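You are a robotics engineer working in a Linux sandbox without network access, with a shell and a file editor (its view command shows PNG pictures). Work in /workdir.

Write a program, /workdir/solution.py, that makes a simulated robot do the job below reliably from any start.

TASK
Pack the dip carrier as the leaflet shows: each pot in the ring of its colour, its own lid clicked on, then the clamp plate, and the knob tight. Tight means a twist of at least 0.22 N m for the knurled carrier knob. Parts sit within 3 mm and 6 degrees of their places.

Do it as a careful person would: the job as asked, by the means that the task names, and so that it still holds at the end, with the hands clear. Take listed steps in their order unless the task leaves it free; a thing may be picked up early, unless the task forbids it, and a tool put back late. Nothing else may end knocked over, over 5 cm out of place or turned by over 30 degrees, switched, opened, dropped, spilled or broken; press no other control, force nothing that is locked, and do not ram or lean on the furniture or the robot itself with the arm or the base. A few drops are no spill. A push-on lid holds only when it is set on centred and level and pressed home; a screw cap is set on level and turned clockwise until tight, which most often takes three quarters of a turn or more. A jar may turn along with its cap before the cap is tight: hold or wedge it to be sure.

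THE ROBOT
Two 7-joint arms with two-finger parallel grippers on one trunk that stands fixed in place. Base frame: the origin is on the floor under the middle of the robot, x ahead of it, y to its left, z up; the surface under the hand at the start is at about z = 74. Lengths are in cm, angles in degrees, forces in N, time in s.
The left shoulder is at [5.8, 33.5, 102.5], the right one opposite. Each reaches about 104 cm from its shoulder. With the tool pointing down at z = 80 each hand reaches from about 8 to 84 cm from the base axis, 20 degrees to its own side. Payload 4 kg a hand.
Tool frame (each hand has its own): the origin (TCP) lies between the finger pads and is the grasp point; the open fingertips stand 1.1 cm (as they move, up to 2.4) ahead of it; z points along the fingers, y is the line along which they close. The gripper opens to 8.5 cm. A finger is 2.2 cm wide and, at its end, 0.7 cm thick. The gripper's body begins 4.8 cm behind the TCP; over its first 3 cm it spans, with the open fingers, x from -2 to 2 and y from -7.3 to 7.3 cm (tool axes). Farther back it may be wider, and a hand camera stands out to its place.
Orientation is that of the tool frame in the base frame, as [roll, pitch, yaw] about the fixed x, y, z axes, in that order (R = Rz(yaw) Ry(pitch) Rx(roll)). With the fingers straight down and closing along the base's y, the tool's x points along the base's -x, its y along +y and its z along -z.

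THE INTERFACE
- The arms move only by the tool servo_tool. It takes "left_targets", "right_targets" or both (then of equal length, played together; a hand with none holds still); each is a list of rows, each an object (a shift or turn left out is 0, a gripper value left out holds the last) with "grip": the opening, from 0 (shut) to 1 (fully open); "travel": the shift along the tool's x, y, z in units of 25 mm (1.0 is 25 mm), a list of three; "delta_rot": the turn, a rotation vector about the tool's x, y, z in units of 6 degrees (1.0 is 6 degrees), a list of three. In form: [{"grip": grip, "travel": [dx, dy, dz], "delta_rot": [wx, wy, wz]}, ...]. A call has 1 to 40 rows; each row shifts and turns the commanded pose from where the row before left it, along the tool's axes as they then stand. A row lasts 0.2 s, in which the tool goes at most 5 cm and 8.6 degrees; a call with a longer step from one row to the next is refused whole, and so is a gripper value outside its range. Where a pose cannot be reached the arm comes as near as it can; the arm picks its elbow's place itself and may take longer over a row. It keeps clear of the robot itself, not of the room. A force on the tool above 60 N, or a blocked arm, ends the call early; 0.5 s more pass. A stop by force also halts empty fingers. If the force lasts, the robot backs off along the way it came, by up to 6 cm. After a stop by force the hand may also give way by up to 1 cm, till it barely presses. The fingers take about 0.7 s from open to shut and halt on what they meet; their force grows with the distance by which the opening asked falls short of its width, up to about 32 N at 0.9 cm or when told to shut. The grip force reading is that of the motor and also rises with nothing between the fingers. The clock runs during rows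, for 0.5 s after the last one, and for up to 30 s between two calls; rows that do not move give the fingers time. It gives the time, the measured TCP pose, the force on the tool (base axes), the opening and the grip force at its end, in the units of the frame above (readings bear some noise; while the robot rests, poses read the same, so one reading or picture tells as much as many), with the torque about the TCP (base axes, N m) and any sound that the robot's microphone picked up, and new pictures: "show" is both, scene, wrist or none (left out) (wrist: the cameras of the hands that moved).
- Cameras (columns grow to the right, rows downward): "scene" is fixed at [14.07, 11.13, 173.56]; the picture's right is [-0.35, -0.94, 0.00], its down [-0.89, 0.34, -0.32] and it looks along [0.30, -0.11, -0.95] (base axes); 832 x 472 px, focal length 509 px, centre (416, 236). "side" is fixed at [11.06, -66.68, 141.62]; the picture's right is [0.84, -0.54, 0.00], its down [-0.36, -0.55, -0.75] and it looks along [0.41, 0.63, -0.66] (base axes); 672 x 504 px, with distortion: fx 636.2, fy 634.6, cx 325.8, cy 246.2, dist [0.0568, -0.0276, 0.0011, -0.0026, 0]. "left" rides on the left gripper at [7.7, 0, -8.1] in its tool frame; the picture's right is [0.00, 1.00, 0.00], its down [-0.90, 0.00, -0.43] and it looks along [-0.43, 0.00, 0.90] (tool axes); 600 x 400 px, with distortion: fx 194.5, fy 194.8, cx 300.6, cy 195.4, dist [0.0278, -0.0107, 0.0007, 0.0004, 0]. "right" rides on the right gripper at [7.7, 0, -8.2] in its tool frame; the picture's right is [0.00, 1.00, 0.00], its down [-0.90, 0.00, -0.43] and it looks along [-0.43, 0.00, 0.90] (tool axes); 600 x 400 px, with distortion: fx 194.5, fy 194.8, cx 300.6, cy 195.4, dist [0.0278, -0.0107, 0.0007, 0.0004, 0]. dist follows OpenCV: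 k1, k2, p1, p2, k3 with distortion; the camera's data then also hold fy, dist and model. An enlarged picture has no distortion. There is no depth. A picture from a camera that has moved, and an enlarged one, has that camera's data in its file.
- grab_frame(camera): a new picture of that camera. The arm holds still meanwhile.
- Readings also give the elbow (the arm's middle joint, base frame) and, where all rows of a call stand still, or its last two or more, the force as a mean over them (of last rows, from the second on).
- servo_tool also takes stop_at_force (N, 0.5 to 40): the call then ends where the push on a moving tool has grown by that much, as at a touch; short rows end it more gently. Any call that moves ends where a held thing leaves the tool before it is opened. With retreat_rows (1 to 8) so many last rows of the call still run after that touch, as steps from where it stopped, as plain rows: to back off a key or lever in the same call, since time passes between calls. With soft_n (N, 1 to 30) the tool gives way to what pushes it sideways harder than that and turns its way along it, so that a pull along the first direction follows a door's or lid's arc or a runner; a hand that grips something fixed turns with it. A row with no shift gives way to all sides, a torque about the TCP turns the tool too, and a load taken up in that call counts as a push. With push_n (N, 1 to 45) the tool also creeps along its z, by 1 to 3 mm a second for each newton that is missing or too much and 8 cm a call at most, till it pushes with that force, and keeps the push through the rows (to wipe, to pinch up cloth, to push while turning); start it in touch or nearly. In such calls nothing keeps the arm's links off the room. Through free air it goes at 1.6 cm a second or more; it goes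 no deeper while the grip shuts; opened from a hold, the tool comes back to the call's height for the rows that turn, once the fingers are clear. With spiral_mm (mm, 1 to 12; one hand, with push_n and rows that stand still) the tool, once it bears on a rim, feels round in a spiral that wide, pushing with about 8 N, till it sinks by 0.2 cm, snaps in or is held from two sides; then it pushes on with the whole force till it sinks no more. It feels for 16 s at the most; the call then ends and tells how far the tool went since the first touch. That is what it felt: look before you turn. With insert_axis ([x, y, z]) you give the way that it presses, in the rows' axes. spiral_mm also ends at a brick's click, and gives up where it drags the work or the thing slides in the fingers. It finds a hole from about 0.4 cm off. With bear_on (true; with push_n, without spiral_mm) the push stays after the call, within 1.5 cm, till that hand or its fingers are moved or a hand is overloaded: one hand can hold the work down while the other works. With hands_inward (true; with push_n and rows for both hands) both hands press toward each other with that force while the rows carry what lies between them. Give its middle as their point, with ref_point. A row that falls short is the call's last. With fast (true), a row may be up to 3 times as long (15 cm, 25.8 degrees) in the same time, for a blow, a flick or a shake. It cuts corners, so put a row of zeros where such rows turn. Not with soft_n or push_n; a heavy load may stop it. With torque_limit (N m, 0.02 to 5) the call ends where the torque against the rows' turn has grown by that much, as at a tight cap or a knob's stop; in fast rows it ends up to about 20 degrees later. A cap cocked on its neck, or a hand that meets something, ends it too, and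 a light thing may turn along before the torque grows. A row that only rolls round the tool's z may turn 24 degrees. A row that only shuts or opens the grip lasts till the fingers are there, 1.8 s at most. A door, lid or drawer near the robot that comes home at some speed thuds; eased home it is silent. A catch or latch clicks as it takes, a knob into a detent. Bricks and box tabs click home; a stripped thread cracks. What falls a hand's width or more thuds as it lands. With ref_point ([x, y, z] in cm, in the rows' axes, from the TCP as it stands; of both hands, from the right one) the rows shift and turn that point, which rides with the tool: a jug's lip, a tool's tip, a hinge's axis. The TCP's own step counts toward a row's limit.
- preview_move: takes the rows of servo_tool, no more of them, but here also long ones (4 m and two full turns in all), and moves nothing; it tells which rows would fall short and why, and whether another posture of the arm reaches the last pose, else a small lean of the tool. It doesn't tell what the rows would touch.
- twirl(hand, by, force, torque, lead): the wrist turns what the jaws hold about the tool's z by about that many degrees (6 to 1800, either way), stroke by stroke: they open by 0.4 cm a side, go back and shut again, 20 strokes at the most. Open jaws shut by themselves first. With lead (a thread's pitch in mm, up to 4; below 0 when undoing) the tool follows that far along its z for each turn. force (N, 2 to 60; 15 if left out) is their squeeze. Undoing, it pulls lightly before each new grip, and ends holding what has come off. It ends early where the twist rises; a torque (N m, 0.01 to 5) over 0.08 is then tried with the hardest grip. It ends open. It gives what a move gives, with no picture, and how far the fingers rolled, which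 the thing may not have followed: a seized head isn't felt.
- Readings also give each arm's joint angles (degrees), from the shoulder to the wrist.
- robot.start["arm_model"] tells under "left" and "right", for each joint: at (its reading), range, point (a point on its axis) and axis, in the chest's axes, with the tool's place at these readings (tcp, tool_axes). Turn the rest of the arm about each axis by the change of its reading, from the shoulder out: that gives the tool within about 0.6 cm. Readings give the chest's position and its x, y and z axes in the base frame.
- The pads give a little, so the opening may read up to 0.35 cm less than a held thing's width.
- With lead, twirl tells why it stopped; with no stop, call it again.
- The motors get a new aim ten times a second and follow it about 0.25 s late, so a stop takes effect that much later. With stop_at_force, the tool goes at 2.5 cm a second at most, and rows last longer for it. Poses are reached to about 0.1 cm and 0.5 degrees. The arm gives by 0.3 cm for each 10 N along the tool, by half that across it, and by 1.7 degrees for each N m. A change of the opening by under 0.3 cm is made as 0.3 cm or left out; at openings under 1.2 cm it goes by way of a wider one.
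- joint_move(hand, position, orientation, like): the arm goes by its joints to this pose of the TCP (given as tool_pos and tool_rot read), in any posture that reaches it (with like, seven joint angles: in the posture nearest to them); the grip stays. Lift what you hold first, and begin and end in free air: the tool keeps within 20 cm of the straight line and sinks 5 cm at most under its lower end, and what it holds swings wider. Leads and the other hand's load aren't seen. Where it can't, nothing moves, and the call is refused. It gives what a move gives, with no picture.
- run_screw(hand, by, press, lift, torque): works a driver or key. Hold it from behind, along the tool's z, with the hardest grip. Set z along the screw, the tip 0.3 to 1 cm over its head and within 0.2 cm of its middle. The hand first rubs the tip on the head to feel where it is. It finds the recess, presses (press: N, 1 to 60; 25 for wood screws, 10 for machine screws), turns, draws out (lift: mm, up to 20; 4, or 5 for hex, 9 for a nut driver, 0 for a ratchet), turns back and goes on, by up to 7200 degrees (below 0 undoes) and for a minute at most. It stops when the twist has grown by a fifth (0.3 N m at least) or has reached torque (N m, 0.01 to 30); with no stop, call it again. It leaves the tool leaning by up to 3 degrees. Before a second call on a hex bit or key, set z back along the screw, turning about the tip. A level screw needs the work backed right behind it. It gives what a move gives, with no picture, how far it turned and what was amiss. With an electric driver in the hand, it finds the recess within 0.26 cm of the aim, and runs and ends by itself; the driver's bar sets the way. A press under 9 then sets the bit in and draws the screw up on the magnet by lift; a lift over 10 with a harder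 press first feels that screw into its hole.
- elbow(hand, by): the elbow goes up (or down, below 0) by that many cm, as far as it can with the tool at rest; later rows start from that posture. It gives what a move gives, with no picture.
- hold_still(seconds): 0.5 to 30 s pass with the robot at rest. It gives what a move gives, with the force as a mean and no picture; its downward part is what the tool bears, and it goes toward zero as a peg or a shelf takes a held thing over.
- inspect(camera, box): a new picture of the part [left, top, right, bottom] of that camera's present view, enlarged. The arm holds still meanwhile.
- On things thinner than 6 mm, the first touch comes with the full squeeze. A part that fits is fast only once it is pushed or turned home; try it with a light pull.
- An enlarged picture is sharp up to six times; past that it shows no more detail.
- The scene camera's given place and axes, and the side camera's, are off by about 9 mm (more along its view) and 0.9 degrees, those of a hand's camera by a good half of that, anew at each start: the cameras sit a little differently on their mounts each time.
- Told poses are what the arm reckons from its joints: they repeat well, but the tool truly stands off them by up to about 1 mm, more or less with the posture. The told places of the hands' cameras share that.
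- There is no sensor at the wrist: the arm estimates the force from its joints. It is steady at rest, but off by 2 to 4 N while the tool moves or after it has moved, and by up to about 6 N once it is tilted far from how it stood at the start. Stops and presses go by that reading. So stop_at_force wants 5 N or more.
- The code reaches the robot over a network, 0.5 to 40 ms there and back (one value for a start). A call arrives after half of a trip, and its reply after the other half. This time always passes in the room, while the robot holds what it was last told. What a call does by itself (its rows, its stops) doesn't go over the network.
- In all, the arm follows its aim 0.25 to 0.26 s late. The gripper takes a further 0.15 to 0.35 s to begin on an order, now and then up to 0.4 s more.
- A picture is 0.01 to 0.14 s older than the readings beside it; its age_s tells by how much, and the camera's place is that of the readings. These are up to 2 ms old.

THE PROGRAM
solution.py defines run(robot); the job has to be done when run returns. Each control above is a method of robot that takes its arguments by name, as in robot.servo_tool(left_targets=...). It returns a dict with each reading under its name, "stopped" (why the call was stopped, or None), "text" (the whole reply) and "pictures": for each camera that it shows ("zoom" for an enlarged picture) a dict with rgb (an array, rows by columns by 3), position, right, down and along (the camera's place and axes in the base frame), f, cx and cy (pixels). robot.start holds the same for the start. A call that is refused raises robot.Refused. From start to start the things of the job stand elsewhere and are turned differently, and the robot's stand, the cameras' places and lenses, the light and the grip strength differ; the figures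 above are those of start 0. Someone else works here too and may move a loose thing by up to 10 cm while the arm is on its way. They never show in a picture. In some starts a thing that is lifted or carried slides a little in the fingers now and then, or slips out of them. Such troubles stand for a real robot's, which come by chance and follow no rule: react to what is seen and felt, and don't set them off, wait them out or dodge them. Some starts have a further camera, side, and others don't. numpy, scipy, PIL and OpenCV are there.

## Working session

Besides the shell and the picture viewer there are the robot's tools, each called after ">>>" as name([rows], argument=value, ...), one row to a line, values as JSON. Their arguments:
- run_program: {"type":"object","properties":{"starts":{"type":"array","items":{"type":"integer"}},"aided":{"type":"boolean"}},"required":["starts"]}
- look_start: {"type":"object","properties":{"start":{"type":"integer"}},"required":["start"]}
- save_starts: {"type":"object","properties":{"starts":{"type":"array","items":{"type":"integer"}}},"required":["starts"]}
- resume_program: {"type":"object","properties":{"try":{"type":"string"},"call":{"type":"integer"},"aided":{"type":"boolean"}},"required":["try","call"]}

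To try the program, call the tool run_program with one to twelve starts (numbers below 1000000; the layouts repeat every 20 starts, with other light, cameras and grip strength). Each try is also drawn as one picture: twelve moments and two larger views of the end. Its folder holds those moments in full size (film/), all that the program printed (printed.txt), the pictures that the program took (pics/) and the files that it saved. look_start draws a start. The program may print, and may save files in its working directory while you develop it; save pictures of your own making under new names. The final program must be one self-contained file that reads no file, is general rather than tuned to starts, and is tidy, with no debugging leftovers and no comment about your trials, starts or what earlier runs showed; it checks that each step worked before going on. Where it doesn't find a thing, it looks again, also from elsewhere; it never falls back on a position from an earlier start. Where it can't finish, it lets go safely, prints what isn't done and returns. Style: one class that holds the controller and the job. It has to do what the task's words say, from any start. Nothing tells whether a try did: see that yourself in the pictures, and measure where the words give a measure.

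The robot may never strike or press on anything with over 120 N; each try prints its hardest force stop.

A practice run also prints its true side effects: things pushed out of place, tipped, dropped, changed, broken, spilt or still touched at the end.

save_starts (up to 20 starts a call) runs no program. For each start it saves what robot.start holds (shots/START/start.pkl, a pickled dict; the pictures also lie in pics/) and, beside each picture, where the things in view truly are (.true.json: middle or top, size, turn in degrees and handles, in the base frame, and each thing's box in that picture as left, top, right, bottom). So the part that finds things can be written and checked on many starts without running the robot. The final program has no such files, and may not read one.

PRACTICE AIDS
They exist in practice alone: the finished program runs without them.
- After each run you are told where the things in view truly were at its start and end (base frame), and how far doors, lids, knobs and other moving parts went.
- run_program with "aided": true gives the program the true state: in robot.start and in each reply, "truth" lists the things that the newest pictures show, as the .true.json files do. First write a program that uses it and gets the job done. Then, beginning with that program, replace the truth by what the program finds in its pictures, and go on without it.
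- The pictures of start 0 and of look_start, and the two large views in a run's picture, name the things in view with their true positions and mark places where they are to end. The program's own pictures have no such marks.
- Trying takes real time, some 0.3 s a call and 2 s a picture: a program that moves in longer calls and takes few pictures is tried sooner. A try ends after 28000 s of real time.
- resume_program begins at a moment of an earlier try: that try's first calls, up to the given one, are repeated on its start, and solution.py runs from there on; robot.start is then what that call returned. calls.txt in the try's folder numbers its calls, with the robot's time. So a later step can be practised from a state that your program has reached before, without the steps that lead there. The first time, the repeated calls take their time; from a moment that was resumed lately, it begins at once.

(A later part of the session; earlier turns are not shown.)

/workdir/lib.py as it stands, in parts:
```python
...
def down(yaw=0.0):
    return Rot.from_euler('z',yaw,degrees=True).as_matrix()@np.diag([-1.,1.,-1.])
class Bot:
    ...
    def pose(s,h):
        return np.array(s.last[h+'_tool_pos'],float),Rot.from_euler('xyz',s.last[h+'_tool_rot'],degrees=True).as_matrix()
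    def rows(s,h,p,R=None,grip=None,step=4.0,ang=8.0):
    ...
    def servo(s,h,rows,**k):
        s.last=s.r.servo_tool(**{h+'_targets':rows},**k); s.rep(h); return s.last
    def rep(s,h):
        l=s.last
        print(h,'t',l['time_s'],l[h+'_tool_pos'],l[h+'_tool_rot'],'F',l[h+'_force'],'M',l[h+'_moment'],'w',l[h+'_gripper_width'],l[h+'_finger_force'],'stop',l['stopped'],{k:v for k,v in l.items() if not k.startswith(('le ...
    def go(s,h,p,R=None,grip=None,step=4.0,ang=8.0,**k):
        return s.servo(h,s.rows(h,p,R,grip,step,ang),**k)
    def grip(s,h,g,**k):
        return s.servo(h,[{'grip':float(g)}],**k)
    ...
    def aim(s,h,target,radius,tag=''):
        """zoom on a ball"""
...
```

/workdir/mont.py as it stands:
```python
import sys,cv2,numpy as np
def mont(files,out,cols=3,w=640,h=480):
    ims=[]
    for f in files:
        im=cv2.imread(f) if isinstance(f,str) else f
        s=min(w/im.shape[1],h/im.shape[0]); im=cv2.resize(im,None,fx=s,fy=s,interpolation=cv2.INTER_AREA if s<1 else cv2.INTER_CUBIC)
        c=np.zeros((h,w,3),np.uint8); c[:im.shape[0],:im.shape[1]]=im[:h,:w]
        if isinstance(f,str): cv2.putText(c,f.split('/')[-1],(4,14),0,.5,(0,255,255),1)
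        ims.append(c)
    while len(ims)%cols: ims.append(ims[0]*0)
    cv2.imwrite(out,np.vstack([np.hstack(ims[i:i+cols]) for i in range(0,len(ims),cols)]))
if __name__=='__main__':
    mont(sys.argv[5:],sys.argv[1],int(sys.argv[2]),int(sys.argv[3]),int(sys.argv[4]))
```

View /workdir/v/a.png

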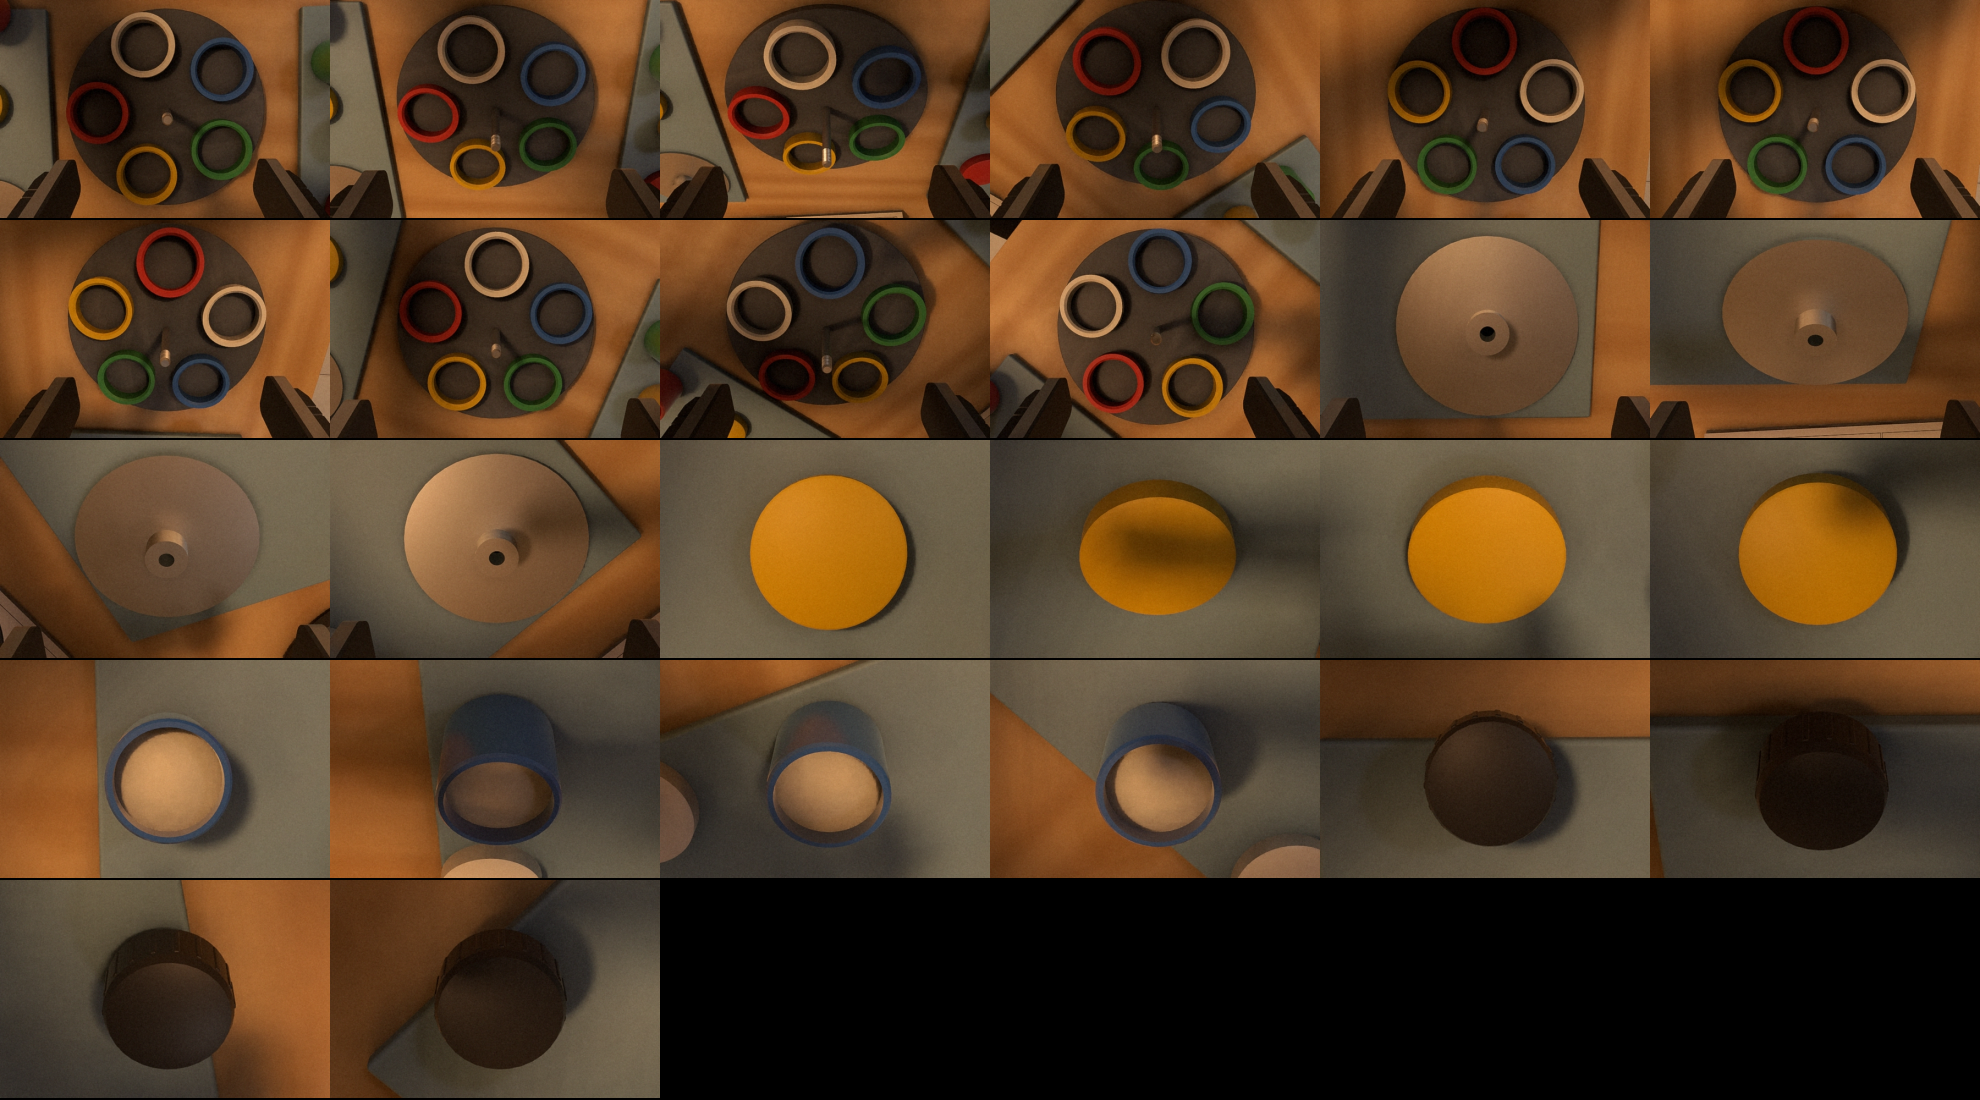

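View /workdir/v/b.png

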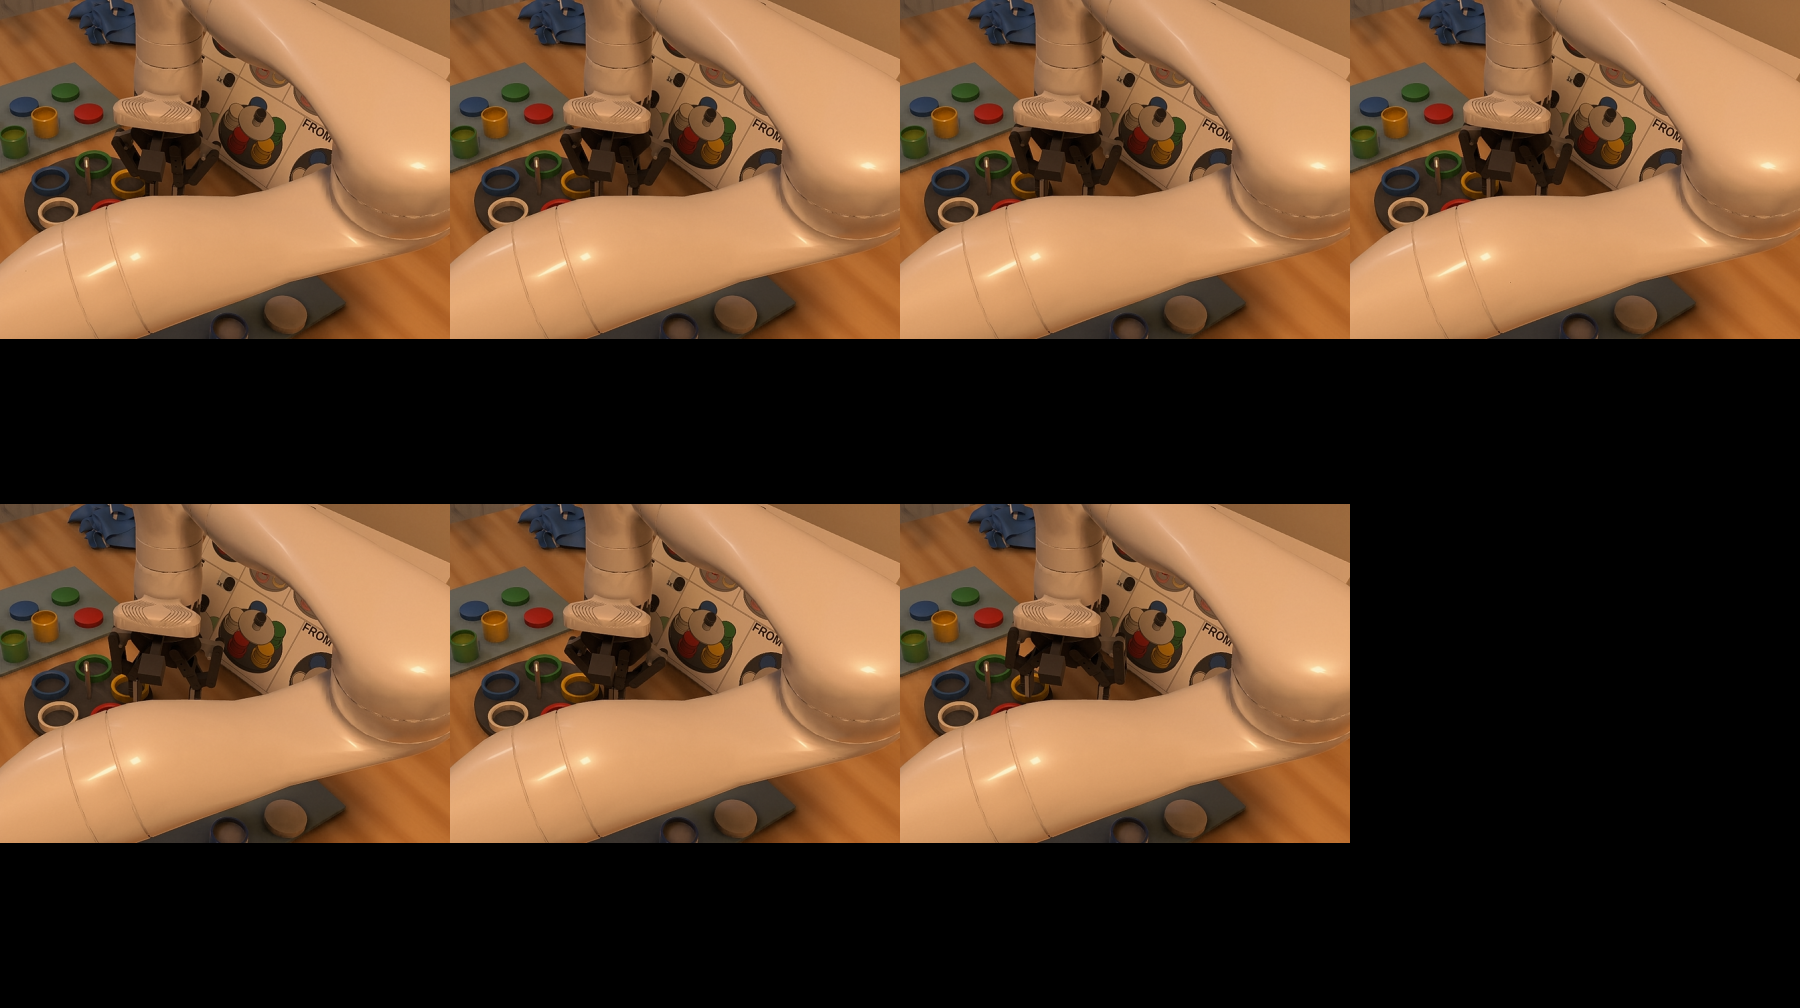

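```bash
cd /workdir; cat > fit0.py <<'EOF'
import numpy as np, cv2, pickle, glob
from scipy.spatial.transform import Rotation as Rot
from scipy.optimize import least_squares
def cam(p,cal):
    R=np.array([p['right'],p['down'],p['along']],float).T
    u,_,vt=np.linalg.svd(R); R=u@vt
    return np.array(p['position'])+R@cal[:3], R@Rot.from_rotvec(cal[3:6],degrees=True).as_matrix()
def proj(p,cal,P):
    C,R=cam(p,cal); q=(P-C)@R
    o=cal[6] if len(cal)>6 else 0
    return np.stack([p['cx']+o+p['f']*q[:,0]/q[:,2],p['cy']+o+p['f']*q[:,1]/q[:,2]],1)
def feat(p):
    if 'F' not in p: p['F']=cv2.GaussianBlur(np.log(p['rgb'].astype(np.float32)+12),(0,0),.8)
    return p['F']
def search(p,uv,n,W):
    F=feat(p); s=np.arange(-W-1,W+1.01,.5); t=np.stack([-n[:,1],n[:,0]],1)
    pr=0
    for k in(-2,-1,0,1,2):
        q=(uv+t*k)[:,None]+n[:,None]*s[None,:,None]
        pr=pr+cv2.remap(F,q[...,0].astype(np.float32),q[...,1].astype(np.float32),cv2.INTER_LINEAR,borderMode=cv2.BORDER_REPLICATE)/5
    g=np.linalg.norm(pr[:,2:]-pr[:,:-2],axis=2); s=s[1:-1]
    pk=(g[:,1:-1]>=g[:,:-2])&(g[:,1:-1]>=g[:,2:])
    sc=np.where(pk,g[:,1:-1]*np.exp(-.5*(s[1:-1]/W*1.3)**2),0); i=sc.argmax(1)+1; r=np.arange(len(i))
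    a,b,c=g[r,i-1],g[r,i],g[r,i+1]
    d=s[i]+.5*.5*(a-c)/np.minimum(a-2*b+c,-1e-9)
    ok=(sc.max(1)>.03)&(uv[:,0]>W+3)&(uv[:,1]>W+3)&(uv[:,0]<F.shape[1]-W-3)&(uv[:,1]<F.shape[0]-W-3)
    return d,ok,b
def circ(c,r,a):
    return np.array(c)+r*np.stack([np.cos(a),np.sin(a),0*a],1), np.stack([-np.sin(a),np.cos(a),0*a],1)
def fit(pics,model,x,free,Ws):
    x=dict(x)
    for W in Ws:
        obs=[]
        for p in pics:
            cal=np.array([x[k] for k in CAL]); C,_=cam(p,cal)
            P,T,vis=model(x,C); uv=proj(p,cal,P); t=proj(p,cal,P+.01*T)-uv; t/=np.linalg.norm(t,axis=1)[:,None]; n=np.stack([t[:,1],-t[:,0]],1)
            d,ok,g=search(p,uv,n,W); ok&=vis
            obs.append((p,C,ok,(uv+n*d[:,None])[ok],n[ok]))
        def res(v):
            y=dict(x); y.update(zip(free,v)); cal=np.array([y[k] for k in CAL])
            return np.concatenate([((proj(p,cal,model(y,C)[0][ok])-e)*n).sum(1) for p,C,ok,e,n in obs])
        r=least_squares(res,[x[k] for k in free],loss='cauchy',f_scale=max(.5,W/6),max_nfev=12)
        x.update(zip(free,r.x))
    print('med',np.median(abs(r.fun)),len(r.fun),{k:round(float(x[k]),3) for k in free})
    return x
CAL=['tx','ty','tz','rx','ry','rz','o']
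def draw(p,model,x):
    cal=np.array([x[k] for k in CAL]); C,_=cam(p,cal); P,T,vis=model(x,C); uv=proj(p,cal,P[vis])
    im=cv2.resize(np.clip(p['rgb'][...,::-1]*1.5,0,255).astype(np.uint8),None,fx=2,fy=2,interpolation=cv2.INTER_CUBIC)
    for u in uv: cv2.circle(im,tuple(np.round((u*2+.5)*8).astype(int)),8,(255,255,0),-1,cv2.LINE_AA,3)
    return im
def load(tag,run='003'): return [pickle.load(open(f,'rb')) for f in sorted(glob.glob(f'runs/{run}_*/pic*_{tag}.pkl'))]
A=np.linspace(0,2*np.pi,48,endpoint=False)
def build(C,items):
    Ps,Ts,V=[],[],[]
    for c,r,side in items:
        P,T=circ(c,r,A); out=((C-P)[:,:2]*(P-np.array(c))[:,:2]).sum(1)/r/np.linalg.norm(C-P,axis=1)
        Ps.append(P);Ts.append(T);V.append({'all':out>-9,'near':out>.15,'far':out<-.0,'farin':out<-.15}[side])
    return np.vstack(Ps),np.vstack(Ts),np.concatenate(V)
EOF
cat > f1.py <<'EOF'
from fit0 import *
from mont import mont
pics=load('carrier')
def model(x,C,full=False):
    it=[([x['x'],x['y'],x['zt']],x['R'],'far')]
    for k in range(5):
        a=np.radians(x['yaw']+72*k); c=[x['x']+x['rr']*np.cos(a),x['y']+x['rr']*np.sin(a)]
        it+=[(c+[x['zr']],x['ro'],'far')]
        if full: it+=[(c+[x['zt']],x['ro'],'near'),(c+[x['zt']],x['ri'],'farin'),(c+[x['zc']],x['ri'],'near'),(c+[x['zr']],x['rc'],'all'),(c+[x['zr']],x['ro'],'near'),(c+[x['zc']],x['ri'],'farin')]
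    if full: it+=[([x['x'],x['y'],x['zp']],x['rp'],'all')]
    return build(C,it)
x=dict(zip(CAL,[0]*7)); x.update(x=43.4,y=.9,zt=75.2,R=10.3,yaw=-17,rr=6.8,zr=76.4,ro=3.05,ri=2.45,zc=76.2,rc=2.65,zp=82.9,rp=.35)
x=fit(pics,model,x,CAL[:6]+['yaw'],[14,10,8])
x=fit(pics,model,x,CAL[:6]+['x','y','zt','R','yaw','rr','zr','ro'],[8,6,4,3,3,2])
m=lambda x,C:model(x,C,True)
pickle.dump(x,open('x0.pkl','wb'))
mont([draw(pics[i],m,x) for i in(0,2,3,8)],'v/a.png',2,1000,660)
EOF
python3 f1.py
```

```text
med 1.2546192686385087 1949 {'tx': -0.067, 'ty': -0.474, 'tz': 0.953, 'rx': -0.471, 'ry': 0.113, 'rz': 0.458, 'yaw': -17.41}
med 0.28712539438247725 1961 {'tx': -0.1, 'ty': -0.182, 'tz': 0.77, 'rx': 0.014, 'ry': 0.157, 'rz': 0.513, 'x': 43.439, 'y': 0.903, 'zt': 75.382, 'R': 10.28, 'yaw': -17.488, 'rr': 6.792, 'zr': 76.736, 'ro': 3.063}
```

View /workdir/v/a.png

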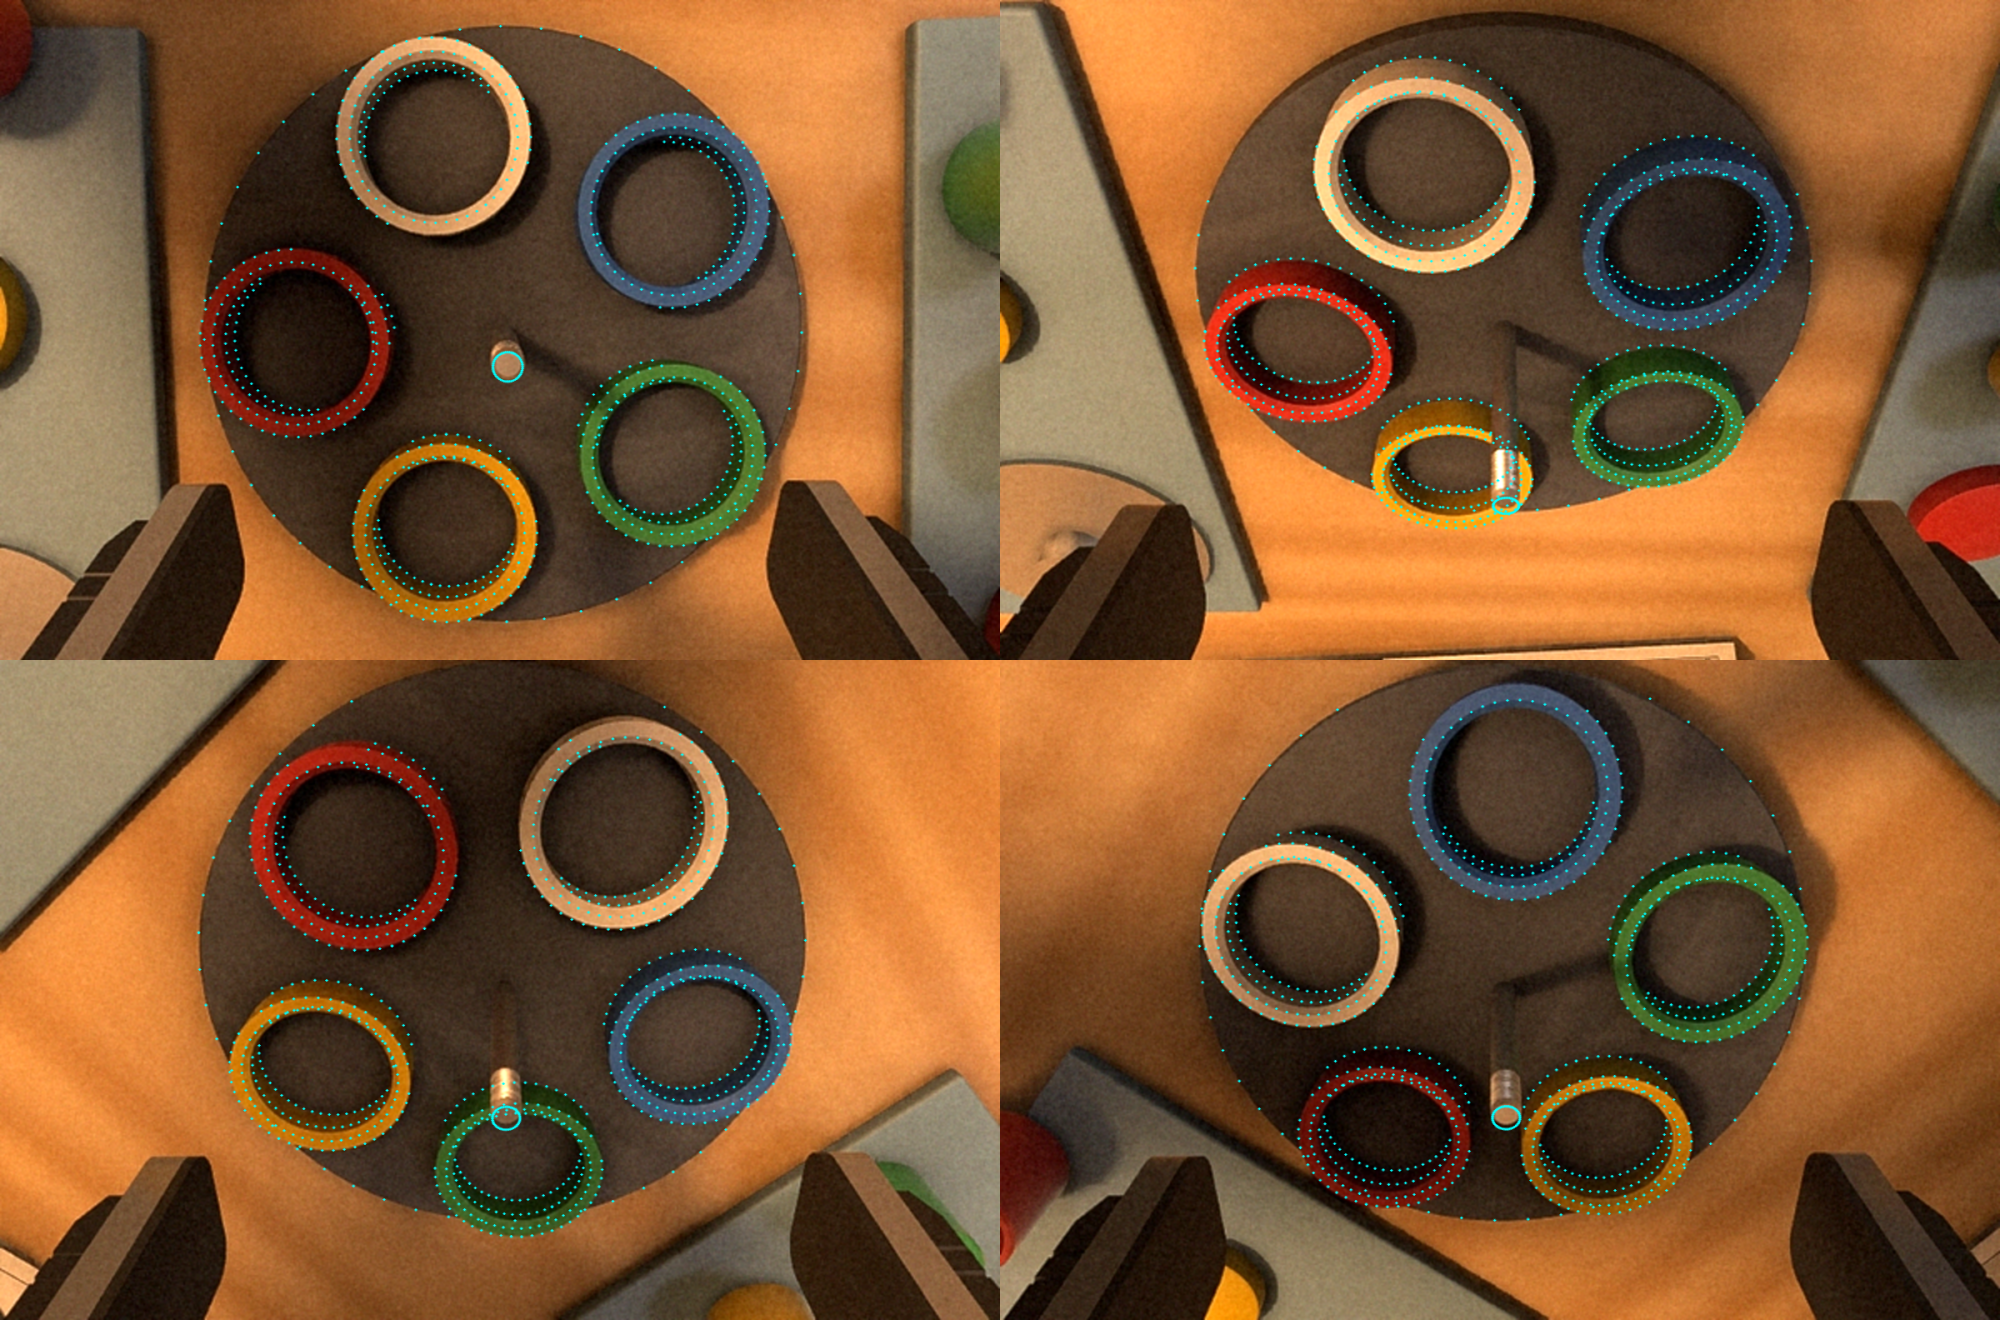

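```bash
cd /workdir; cat > f2.py <<'EOF'
from fit0 import *
from mont import mont
pics=load('carrier')
def model(x,C):
    it=[([x['x'],x['y'],x['zt']],x['R'],'far'),([x['x'],x['y'],x['zb']],x['R'],'near')]
    for k in range(5):
        a=np.radians(x['yaw']+72*k); c=[x['x']+x['rr']*np.cos(a),x['y']+x['rr']*np.sin(a)]
        it+=[(c+[x['zr']],x['ro'],'all'),(c+[x['zt']],x['ro'],'near'),(c+[x['zt2']],x['ri'],'farin'),(c+[x['zc']],x['ri'],'all')]
    it+=[([x['x'],x['y'],x['zp']],x['rp'],'all')]
    return build(C,it)
x=pickle.load(open('x0.pkl','rb')); x.update(zb=74.1,zt2=75.38,zc=76.5)
fr=CAL+['x','y','zt','R','yaw','rr','zr','ro','zt2','ri','zc','zp','rp','zb']
x=fit(pics,model,x,fr,[4,3,3,2,2,2])
pickle.dump(x,open('x1.pkl','wb'))
ims=[]
def obj(tag,mod,init,fr):
    ps=load(tag); y=dict(x); y.update(init)
    y=fit(ps,mod,y,fr[:3],[12,8]); y=fit(ps,mod,y,fr,[6,4,3,3])
    ims.extend([draw(p,mod,y)[100:700,300:900] for p in ps[:3]])
obj('lid',lambda x,C:build(C,[([x['x'],x['y'],x['z']],x['r'],'all'),([x['x'],x['y'],x['z']-x['h']],x['r'],'near')]),dict(x=42.5,y=-18.6,z=75.9,r=2.75,h=1.1),['x','y','z','r','h'])
obj('pot',lambda x,C:build(C,[([x['x'],x['y'],x['z']],x['r'],'all'),([x['x'],x['y'],x['z']-x['h']],x['r'],'near'),([x['x'],x['y'],x['z']],x['r2'],'all'),([x['x'],x['y'],x['z']-x['d']],x['r3'],'farin')]),dict(x=44.6,y=-33.4,z=78.8,r=2.35,h=4,r2=2.05,r3=2.05,d=.8),['x','y','z','r','h','r2','d'])
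obj('knob',lambda x,C:build(C,[([x['x'],x['y'],x['z']],x['r'],'all'),([x['x'],x['y'],x['z']-x['h']],x['r'],'near')]),dict(x=33.6,y=-31.5,z=77.3,r=1.65,h=2.5),['x','y','z','r','h'])
obj('plate',lambda x,C:build(C,[([x['x'],x['y'],x['z']],x['r'],'all'),([x['x'],x['y'],x['z']+x['h']],x['r2'],'all'),([x['x'],x['y'],x['z']+x['h']],x['r3'],'all')]),dict(x=56.6,y=-18.5,z=75.1,r=5.8,h=1.4,r2=1.2,r3=.45),['x','y','z','r','h','r2','r3'])
mont(ims,'v/a.png',4,480,480)
EOF
python3 f2.py
```

```text
med 0.289376521097819 7164 {'tx': -0.03, 'ty': -0.118, 'tz': 0.817, 'rx': -0.012, 'ry': 0.159, 'rz': 0.787, 'o': 1.351, 'x': 43.443, 'y': 0.9, 'zt': 75.491, 'R': 10.218, 'yaw': -17.772, 'rr': 6.781, 'zr': 76.748, 'ro': 3.052, 'zt2': 75.498, 'ri': 2.422, 'zc': 76.555, 'zp': 82.768, 'rp': 0.314, 'zb': 3380.588}
med 1.833977896823857 237 {'x': 42.571, 'y': -18.537, 'z': 75.741}
med 0.7907310493614703 229 {'x': 42.541, 'y': -18.556, 'z': 75.737, 'r': 2.725, 'h': 0.97}
med 1.5832091630036176 517 {'x': 44.674, 'y': -33.321, 'z': 78.675}
med 0.8480268560550235 482 {'x': 44.661, 'y': -33.32, 'z': 78.672, 'r': 2.31, 'h': 3.88, 'r2': 2.036, 'd': 0.745}
med 2.756364160569505 226 {'x': 33.585, 'y': -31.467, 'z': 77.148}
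med 0.8009296384498735 196 {'x': 33.562, 'y': -31.437, 'z': 77.09, 'r': 1.651, 'h': 2.415}
med 1.2363756611880992 539 {'x': 56.664, 'y': -18.456, 'z': 74.991}
med 0.34361666274918956 509 {'x': 56.645, 'y': -18.451, 'z': 75.061, 'r': 5.753, 'h': 1.377, 'r2': 1.291, 'r3': 0.458}
```

View /workdir/v/a.png

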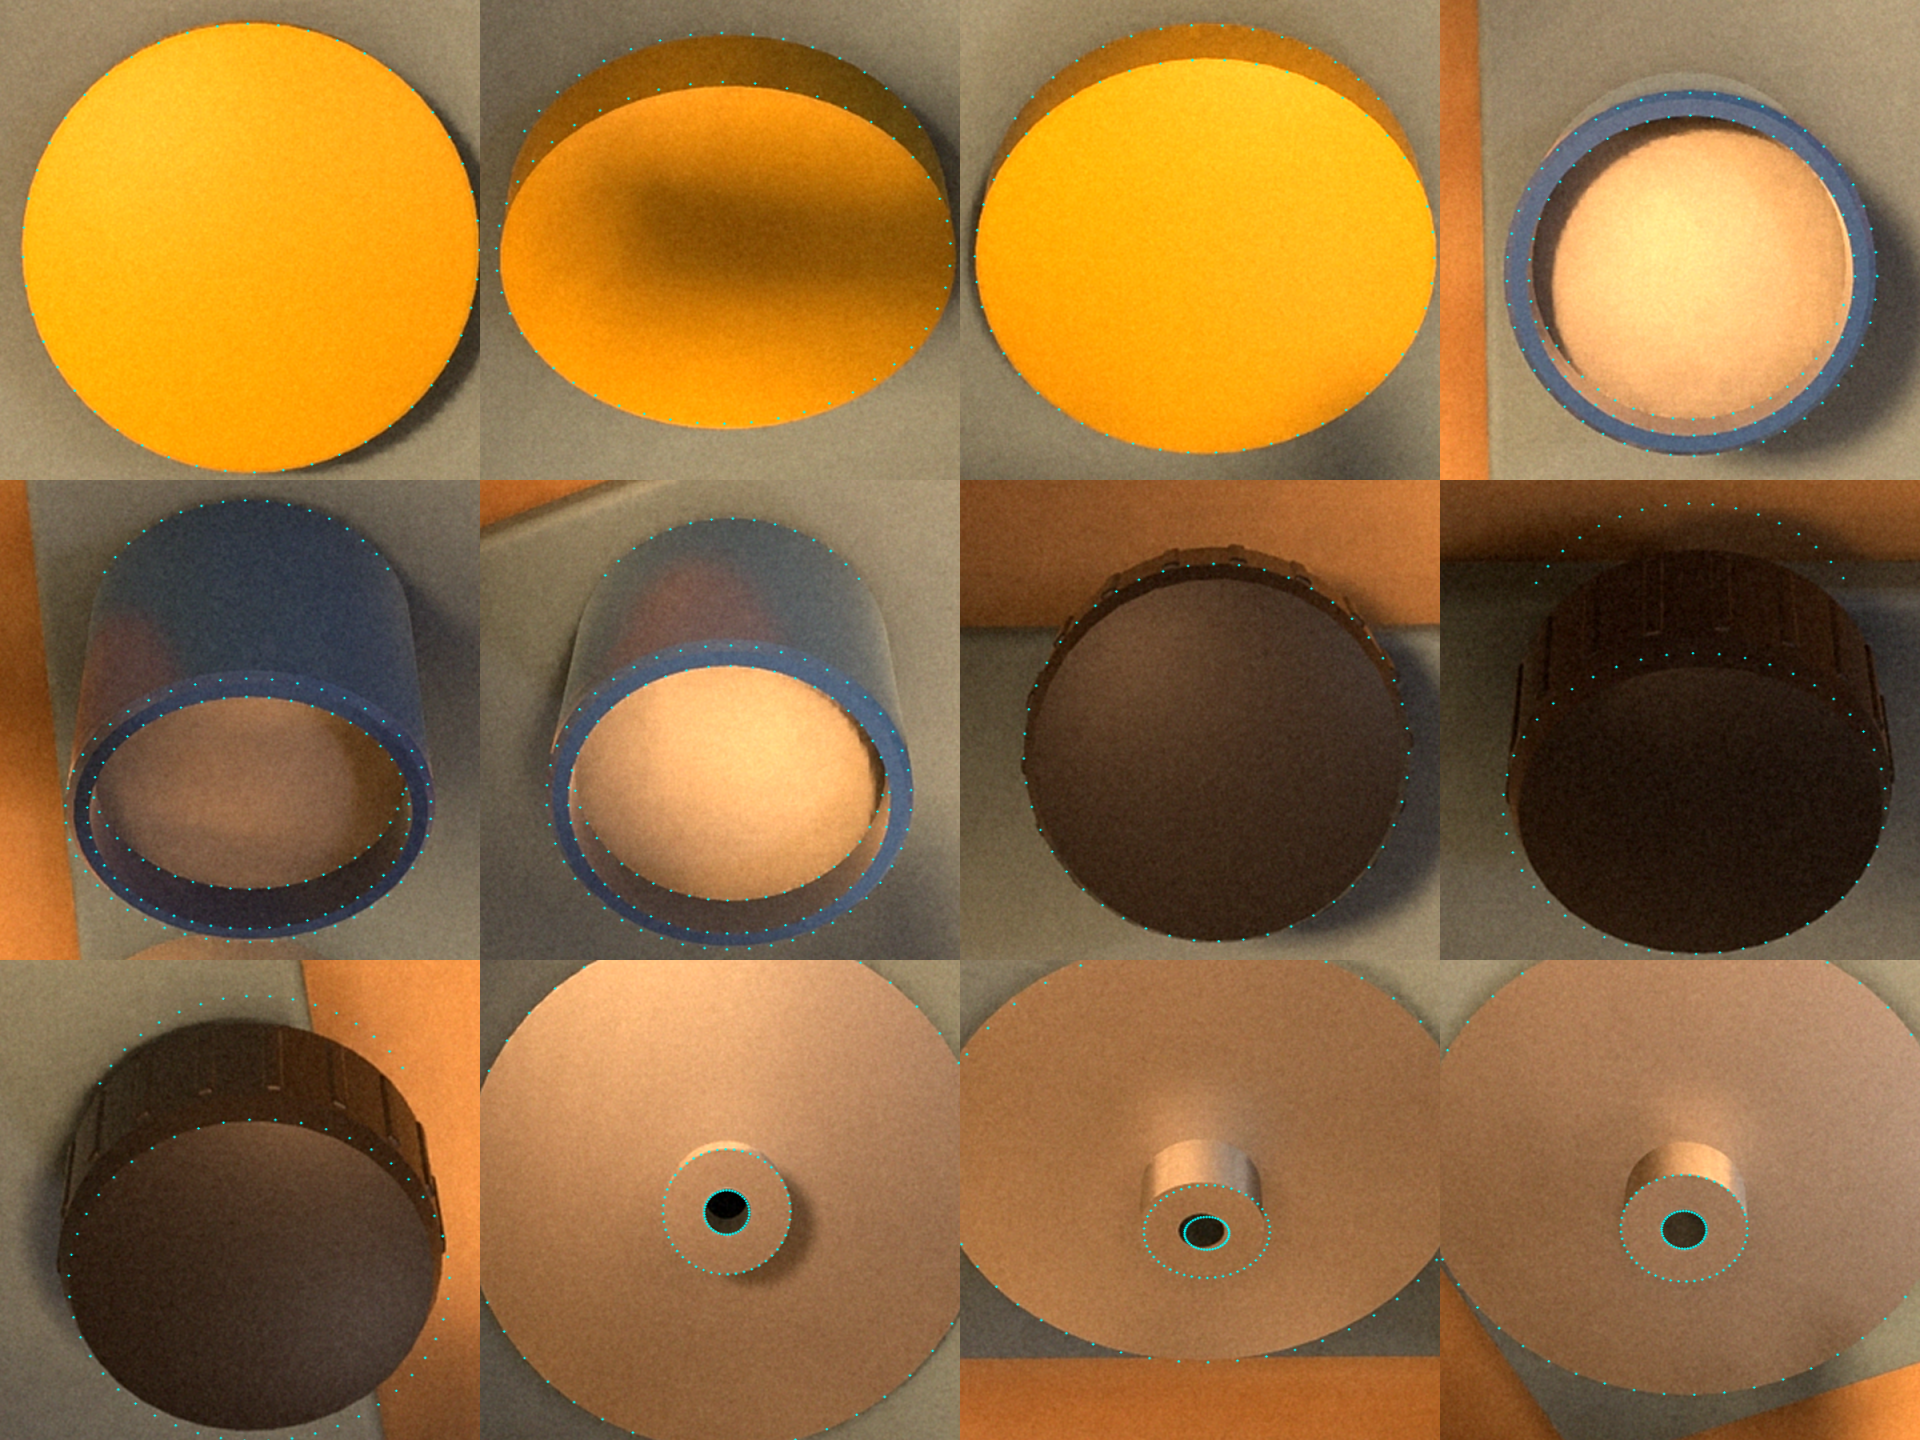

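```bash
cd /workdir; python3 - <<'EOF'
s=open('lib.py').read()
s=s.replace("""if not k.startswith(('left_','right_','chest'))""","""if not k.startswith(('left','right','chest'))""")
s=s.replace("""        return s.servo(h,s.rows(h,p,R,grip,step,ang),**k)""","""        return s.servo(h,s.rows(h,p,R,grip,step,ang)+([] if 'stop_at_force' in k else [{'travel':[0,0,0]}]*2),**k)""")
s+='''
def tip(w): return 1.05+np.sqrt(5.714**2-(3.759-(8.5-w)/2)**2)-4.304
def truth(b,name=None):
    r=b.r.grab_frame(camera='scene'); T={t['name']:t for t in r['truth']}
    r=b.r.grab_frame(camera='side'); T.update({t['name']:t for t in r['truth']})
    if name: print('  TRUTH',T.get(name))
    return T
def fine(b,h,p,R):
    b.go(h,p,R)
    for i in range(3):
        if np.linalg.norm((b.pose(h)[0]-p)[:2])<.05: break
        b.go(h,p,R)
'''
open('lib.py','w').write(s)
EOF
cat > t3.py <<'EOF'
def run(robot):
    b=Bot(robot)
    print(type(robot.start['truth']), str(robot.start['truth'])[:300])
    T={t['name']:t for t in robot.start['truth']}
    C=np.array([43.42,.9]); ang=dict(yellow=-18,green=54,blue=126,white=198,red=270)
    ring=lambda c:C+6.8*np.array([np.cos(np.radians(ang[c]+.6)),np.sin(np.radians(ang[c]+.6))])
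    park=dict(left=[42,36,97],right=[42,-36,97])
    for h in park: b.go(h,park[h],down(0))
    for w in (8.5,5.5,2.6,0):
        b.go('right',[48,-44,78],down(0),grip=w/8.53); b.grip('right',w/8.53)
        b.go('right',[48,-44,74.5],down(0),step=.2,stop_at_force=6)
    b.go('right',park['right'],down(0),grip=1)
    yaws=dict(yellow=0,green=0,blue=-20,white=0,red=-40)
    def pick(h,name,zt,w,w0):
        c=T[name]['centre']; R=down(0)
        b.go(h,[c[0],c[1],88],R,grip=w0/8.53); b.go(h,[c[0],c[1],zt+tip(w)+2],R); fine(b,h,np.array([c[0],c[1],zt+tip(w)]),R)
        b.grip(h,0); b.go(h,[c[0],c[1],90],R); p,R=b.pose(h); b.aim(h,p+[0,0,-2.5],7 if 'plate' in name else 4.5,'held')
    for kind in('pot','lid'):
        for c in ('blue','red','white','green','yellow'):
            name=f'{c} dip {kind}'; h='left' if T[name]['centre'][1]>0 else 'right'; print('==',name)
            zt,w=(76.9,4.7) if kind=='pot' else (75.0,5.5)
            pick(h,name,zt,w,w+1.4)
            R=down(yaws[c]); q=ring(c)
            z=zt+tip(w)+(.7 if kind=='pot' else 79.5+.3-75.9)
            b.go(h,[*q,90],R); fine(b,h,np.array([*q,z+2]),R); b.aim(h,[*q,z-2],7,'over')
            b.go(h,[*q,z-.6],R,step=.15,stop_at_force=8); print('  nominal z',z)
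            if kind=='lid':
                b.servo(h,[{'travel':[0,0,0]}]*10,push_n=25); print(b.last['text'][-300:])
            b.grip(h,(w+1.2)/8.53); p,R=b.pose(h); b.go(h,[p[0],p[1],90],R); b.aim(h,[*q,78],7,'done'); b.go(h,park[h],down(0)); truth(b,name)
EOF
cat lib.py t3.py > solution.py
```

```text
(no output)
```

>>> run_program(starts=[0], aided=true)

```text
start 0: the program ran to its end; ended at 277 s after 199 calls; force stops 0; side effects: none; picture: runs/004_start0/film.png
truly, at the start (base frame, cm): slate dip carrier middle [43.4, 0.9, 78.5], turned 1.0 degrees; red dip pot middle [33.2, -17.3, 76.8], turned 67.0 degrees; yellow dip pot middle [45.4, 21.1, 76.8], turned 92.0 degrees; green dip pot middle [38.3, 18.6, 76.8], turned 64.0 degrees; blue dip pot middle [44.6, -33.4, 76.8], turned -136.0 degrees; white dip pot middle [36.1, 29.8, 76.8], turned 92.0 degrees; clamp plate middle [56.6, -18.5, 75.6], turned 90.0 degrees; red dip lid middle [54.4, 21.5, 75.3], turned 92.0 degrees; yellow dip lid middle [42.5, -18.6, 75.3], turned -17.0 degrees; green dip lid middle [54.1, 30.5, 75.3], turned 92.0 degrees; blue dip lid middle [45.1, 30.1, 75.3], turned 92.0 degrees; white dip lid middle [54.0, -33.8, 75.3], turned 31.0 degrees; knurled carrier knob middle [33.6, -31.5, 76.0], turned 54.0 degrees; dip pot board middle [47.2, 28.2, 74.4], turned -88.0 degrees; dip lid board middle [47.8, -24.0, 74.4], turned -90.0 degrees; dip carrier leaflet middle [77.8, -6.9, 87.3], turned -85.0 degrees
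truly, at the end (base frame, cm): slate dip carrier middle [43.4, 0.9, 78.5], turned 1.0 degrees; red dip pot middle [43.6, -5.9, 77.6], turned 24.0 degrees; yellow dip pot middle [49.9, -1.1, 77.6], turned 93.0 degrees; green dip pot middle [47.4, 6.4, 77.6], turned 63.0 degrees; blue dip pot middle [39.4, 6.4, 77.6], turned -155.0 degrees; white dip pot middle [37.0, -1.2, 77.6], turned 93.0 degrees; clamp plate middle [56.6, -18.5, 75.6], turned 90.0 degrees; red dip lid middle [43.6, -5.9, 79.5], turned 55.0 degrees; yellow dip lid middle [49.9, -1.1, 79.4], turned -12.0 degrees; green dip lid middle [47.4, 6.4, 79.5], turned 94.0 degrees; blue dip lid middle [39.4, 6.4, 79.5], turned 75.0 degrees; white dip lid middle [37.0, -1.2, 79.4], turned 33.0 degrees; knurled carrier knob middle [33.6, -31.5, 76.0], turned 54.0 degrees; dip pot board middle [47.2, 28.2, 74.4], turned -88.0 degrees; dip lid board middle [47.8, -24.0, 74.4], turned -90.0 degrees; tea towel middle [76.7, 51.9, 76.2], its own corners [[78.0, 65.5, 74.1], [70.9, 51.3, 74.1], [84.4, 40.5, 74.1], [78.9, 48.9, 79.4]], 19% lying open
18.58, 88.0] [-179.9, 0.0, -180.0] F [1.1, -1.4, 1.0] M [0.09, 0.33, 0.03] w 6.75 0.1 stop None {}
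right t 253.2 [42.45, -18.59, 78.99] [-179.8, 0.0, -180.0] F [0.0, -0.9, 0.3] M [0.16, 0.15, 0.09] w 6.75 0.0 stop None {}
right t 254.3 [42.5, -18.59, 76.99] [179.7, 0.2, 180.0] F [0.7, -1.3, 0.4] M [0.11, 0.24, 0.04] w 6.75 0.0 stop None {}
right t 256.2 [42.5, -18.59, 77.02] [179.7, 0.2, 180.0] F [0.8, -1.3, 0.4] M [0.1, 0.24, 0.05] w 5.47 32.0 stop None {}
right t 257.9 [42.57, -18.6, 90.0] [179.9, -0.1, 180.0] F [0.7, -2.0, 0.7] M [0.35, 0.18, -0.1] w 5.47 31.3 stop None {}
right t 259.9 [49.93, -1.13, 89.95] [179.9, -0.1, 180.0] F [1.0, -2.1, 0.0] M [0.32, 0.25, -0.03] w 5.47 31.3 stop None {}
right t 261.2 [49.87, -1.18, 82.93] [-179.7, 0.1, -180.0] F [0.8, -1.0, -0.4] M [0.14, 0.23, -0.02] w 5.47 31.1 stop None {}
right t 262.4 [50.0, -1.12, 82.84] [-179.7, 0.1, -180.0] F [0.5, -0.5, -0.2] M [0.15, 0.25, 0.07] w 5.47 31.7 stop None {}
right t 263.5 [49.91, -1.17, 82.94] [179.6, -0.2, -180.0] F [0.2, -0.6, 0.3] M [0.16, 0.18, 0.11] w 5.47 31.5 stop None {}
right t 267.4 [49.94, -1.05, 81.14] [179.7, -0.2, 180.0] F [-0.3, -1.0, 1.7] M [-0.02, 0.1, 0.04] w 5.47 31.8 stop stopped in row 17 (right hand): the force on the tool changed by as much as was asked; the commanded pose now lies on the row's line, as far along as the tool got {'stopped in row 17 (right hand)': "the force on the tool changed by as much as was asked; the commanded pose now lies on the row's line, as far along as the tool got"}
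  nominal z 80.89449645136585
right t 270.0 [50.03, -1.04, 80.17] [179.9, 0.4, 179.9] F [-3.2, -6.1, 24.2] M [0.19, 0.05, 0.03] w 5.45 30.4 stop None {'heard': 'snap'}
ce: 30.4
right_joint angles: [16.2, 52.4, -36.5, 83.4, 35.2, 55.6, 117.9]
right_elbow: [38.0, -24.4, 128.49]
right joints allow a turn about the tool's z of: [360.0, -70.0]
chest position: [-0.05, -0.0, 102.47]
chest axes: [[1.0, 0.0, 0.0004], [0.0, 1.0, 0.0001], [-0.0004, -0.0001, 1.0]]
heard: snap
right t 272.0 [50.0, -1.08, 80.18] [179.9, 0.5, 179.9] F [-0.5, -1.9, 1.4] M [0.28, 0.03, -0.01] w 6.72 0.0 stop None {}
right t 273.5 [49.96, -1.07, 88.74] [179.7, 0.0, 179.9] F [0.6, -0.5, -1.2] M [0.09, 0.2, 0.0] w 6.72 0.1 stop None {}
right t 276.5 [41.99, -35.99, 97.09] [-179.7, 0.1, 180.0] F [0.5, -1.0, -0.4] M [0.17, 0.23, -0.08] w 6.72 0.1 stop None {}
  TRUTH {'name': 'yellow dip lid', 'centre': [49.9, -1.1, 79.4], 'size': [5.5, 5.5, 1.1], 'yaw': -12.0, 'tilt': 0, 'foot_top_z': [78.8, 79.9]}
```

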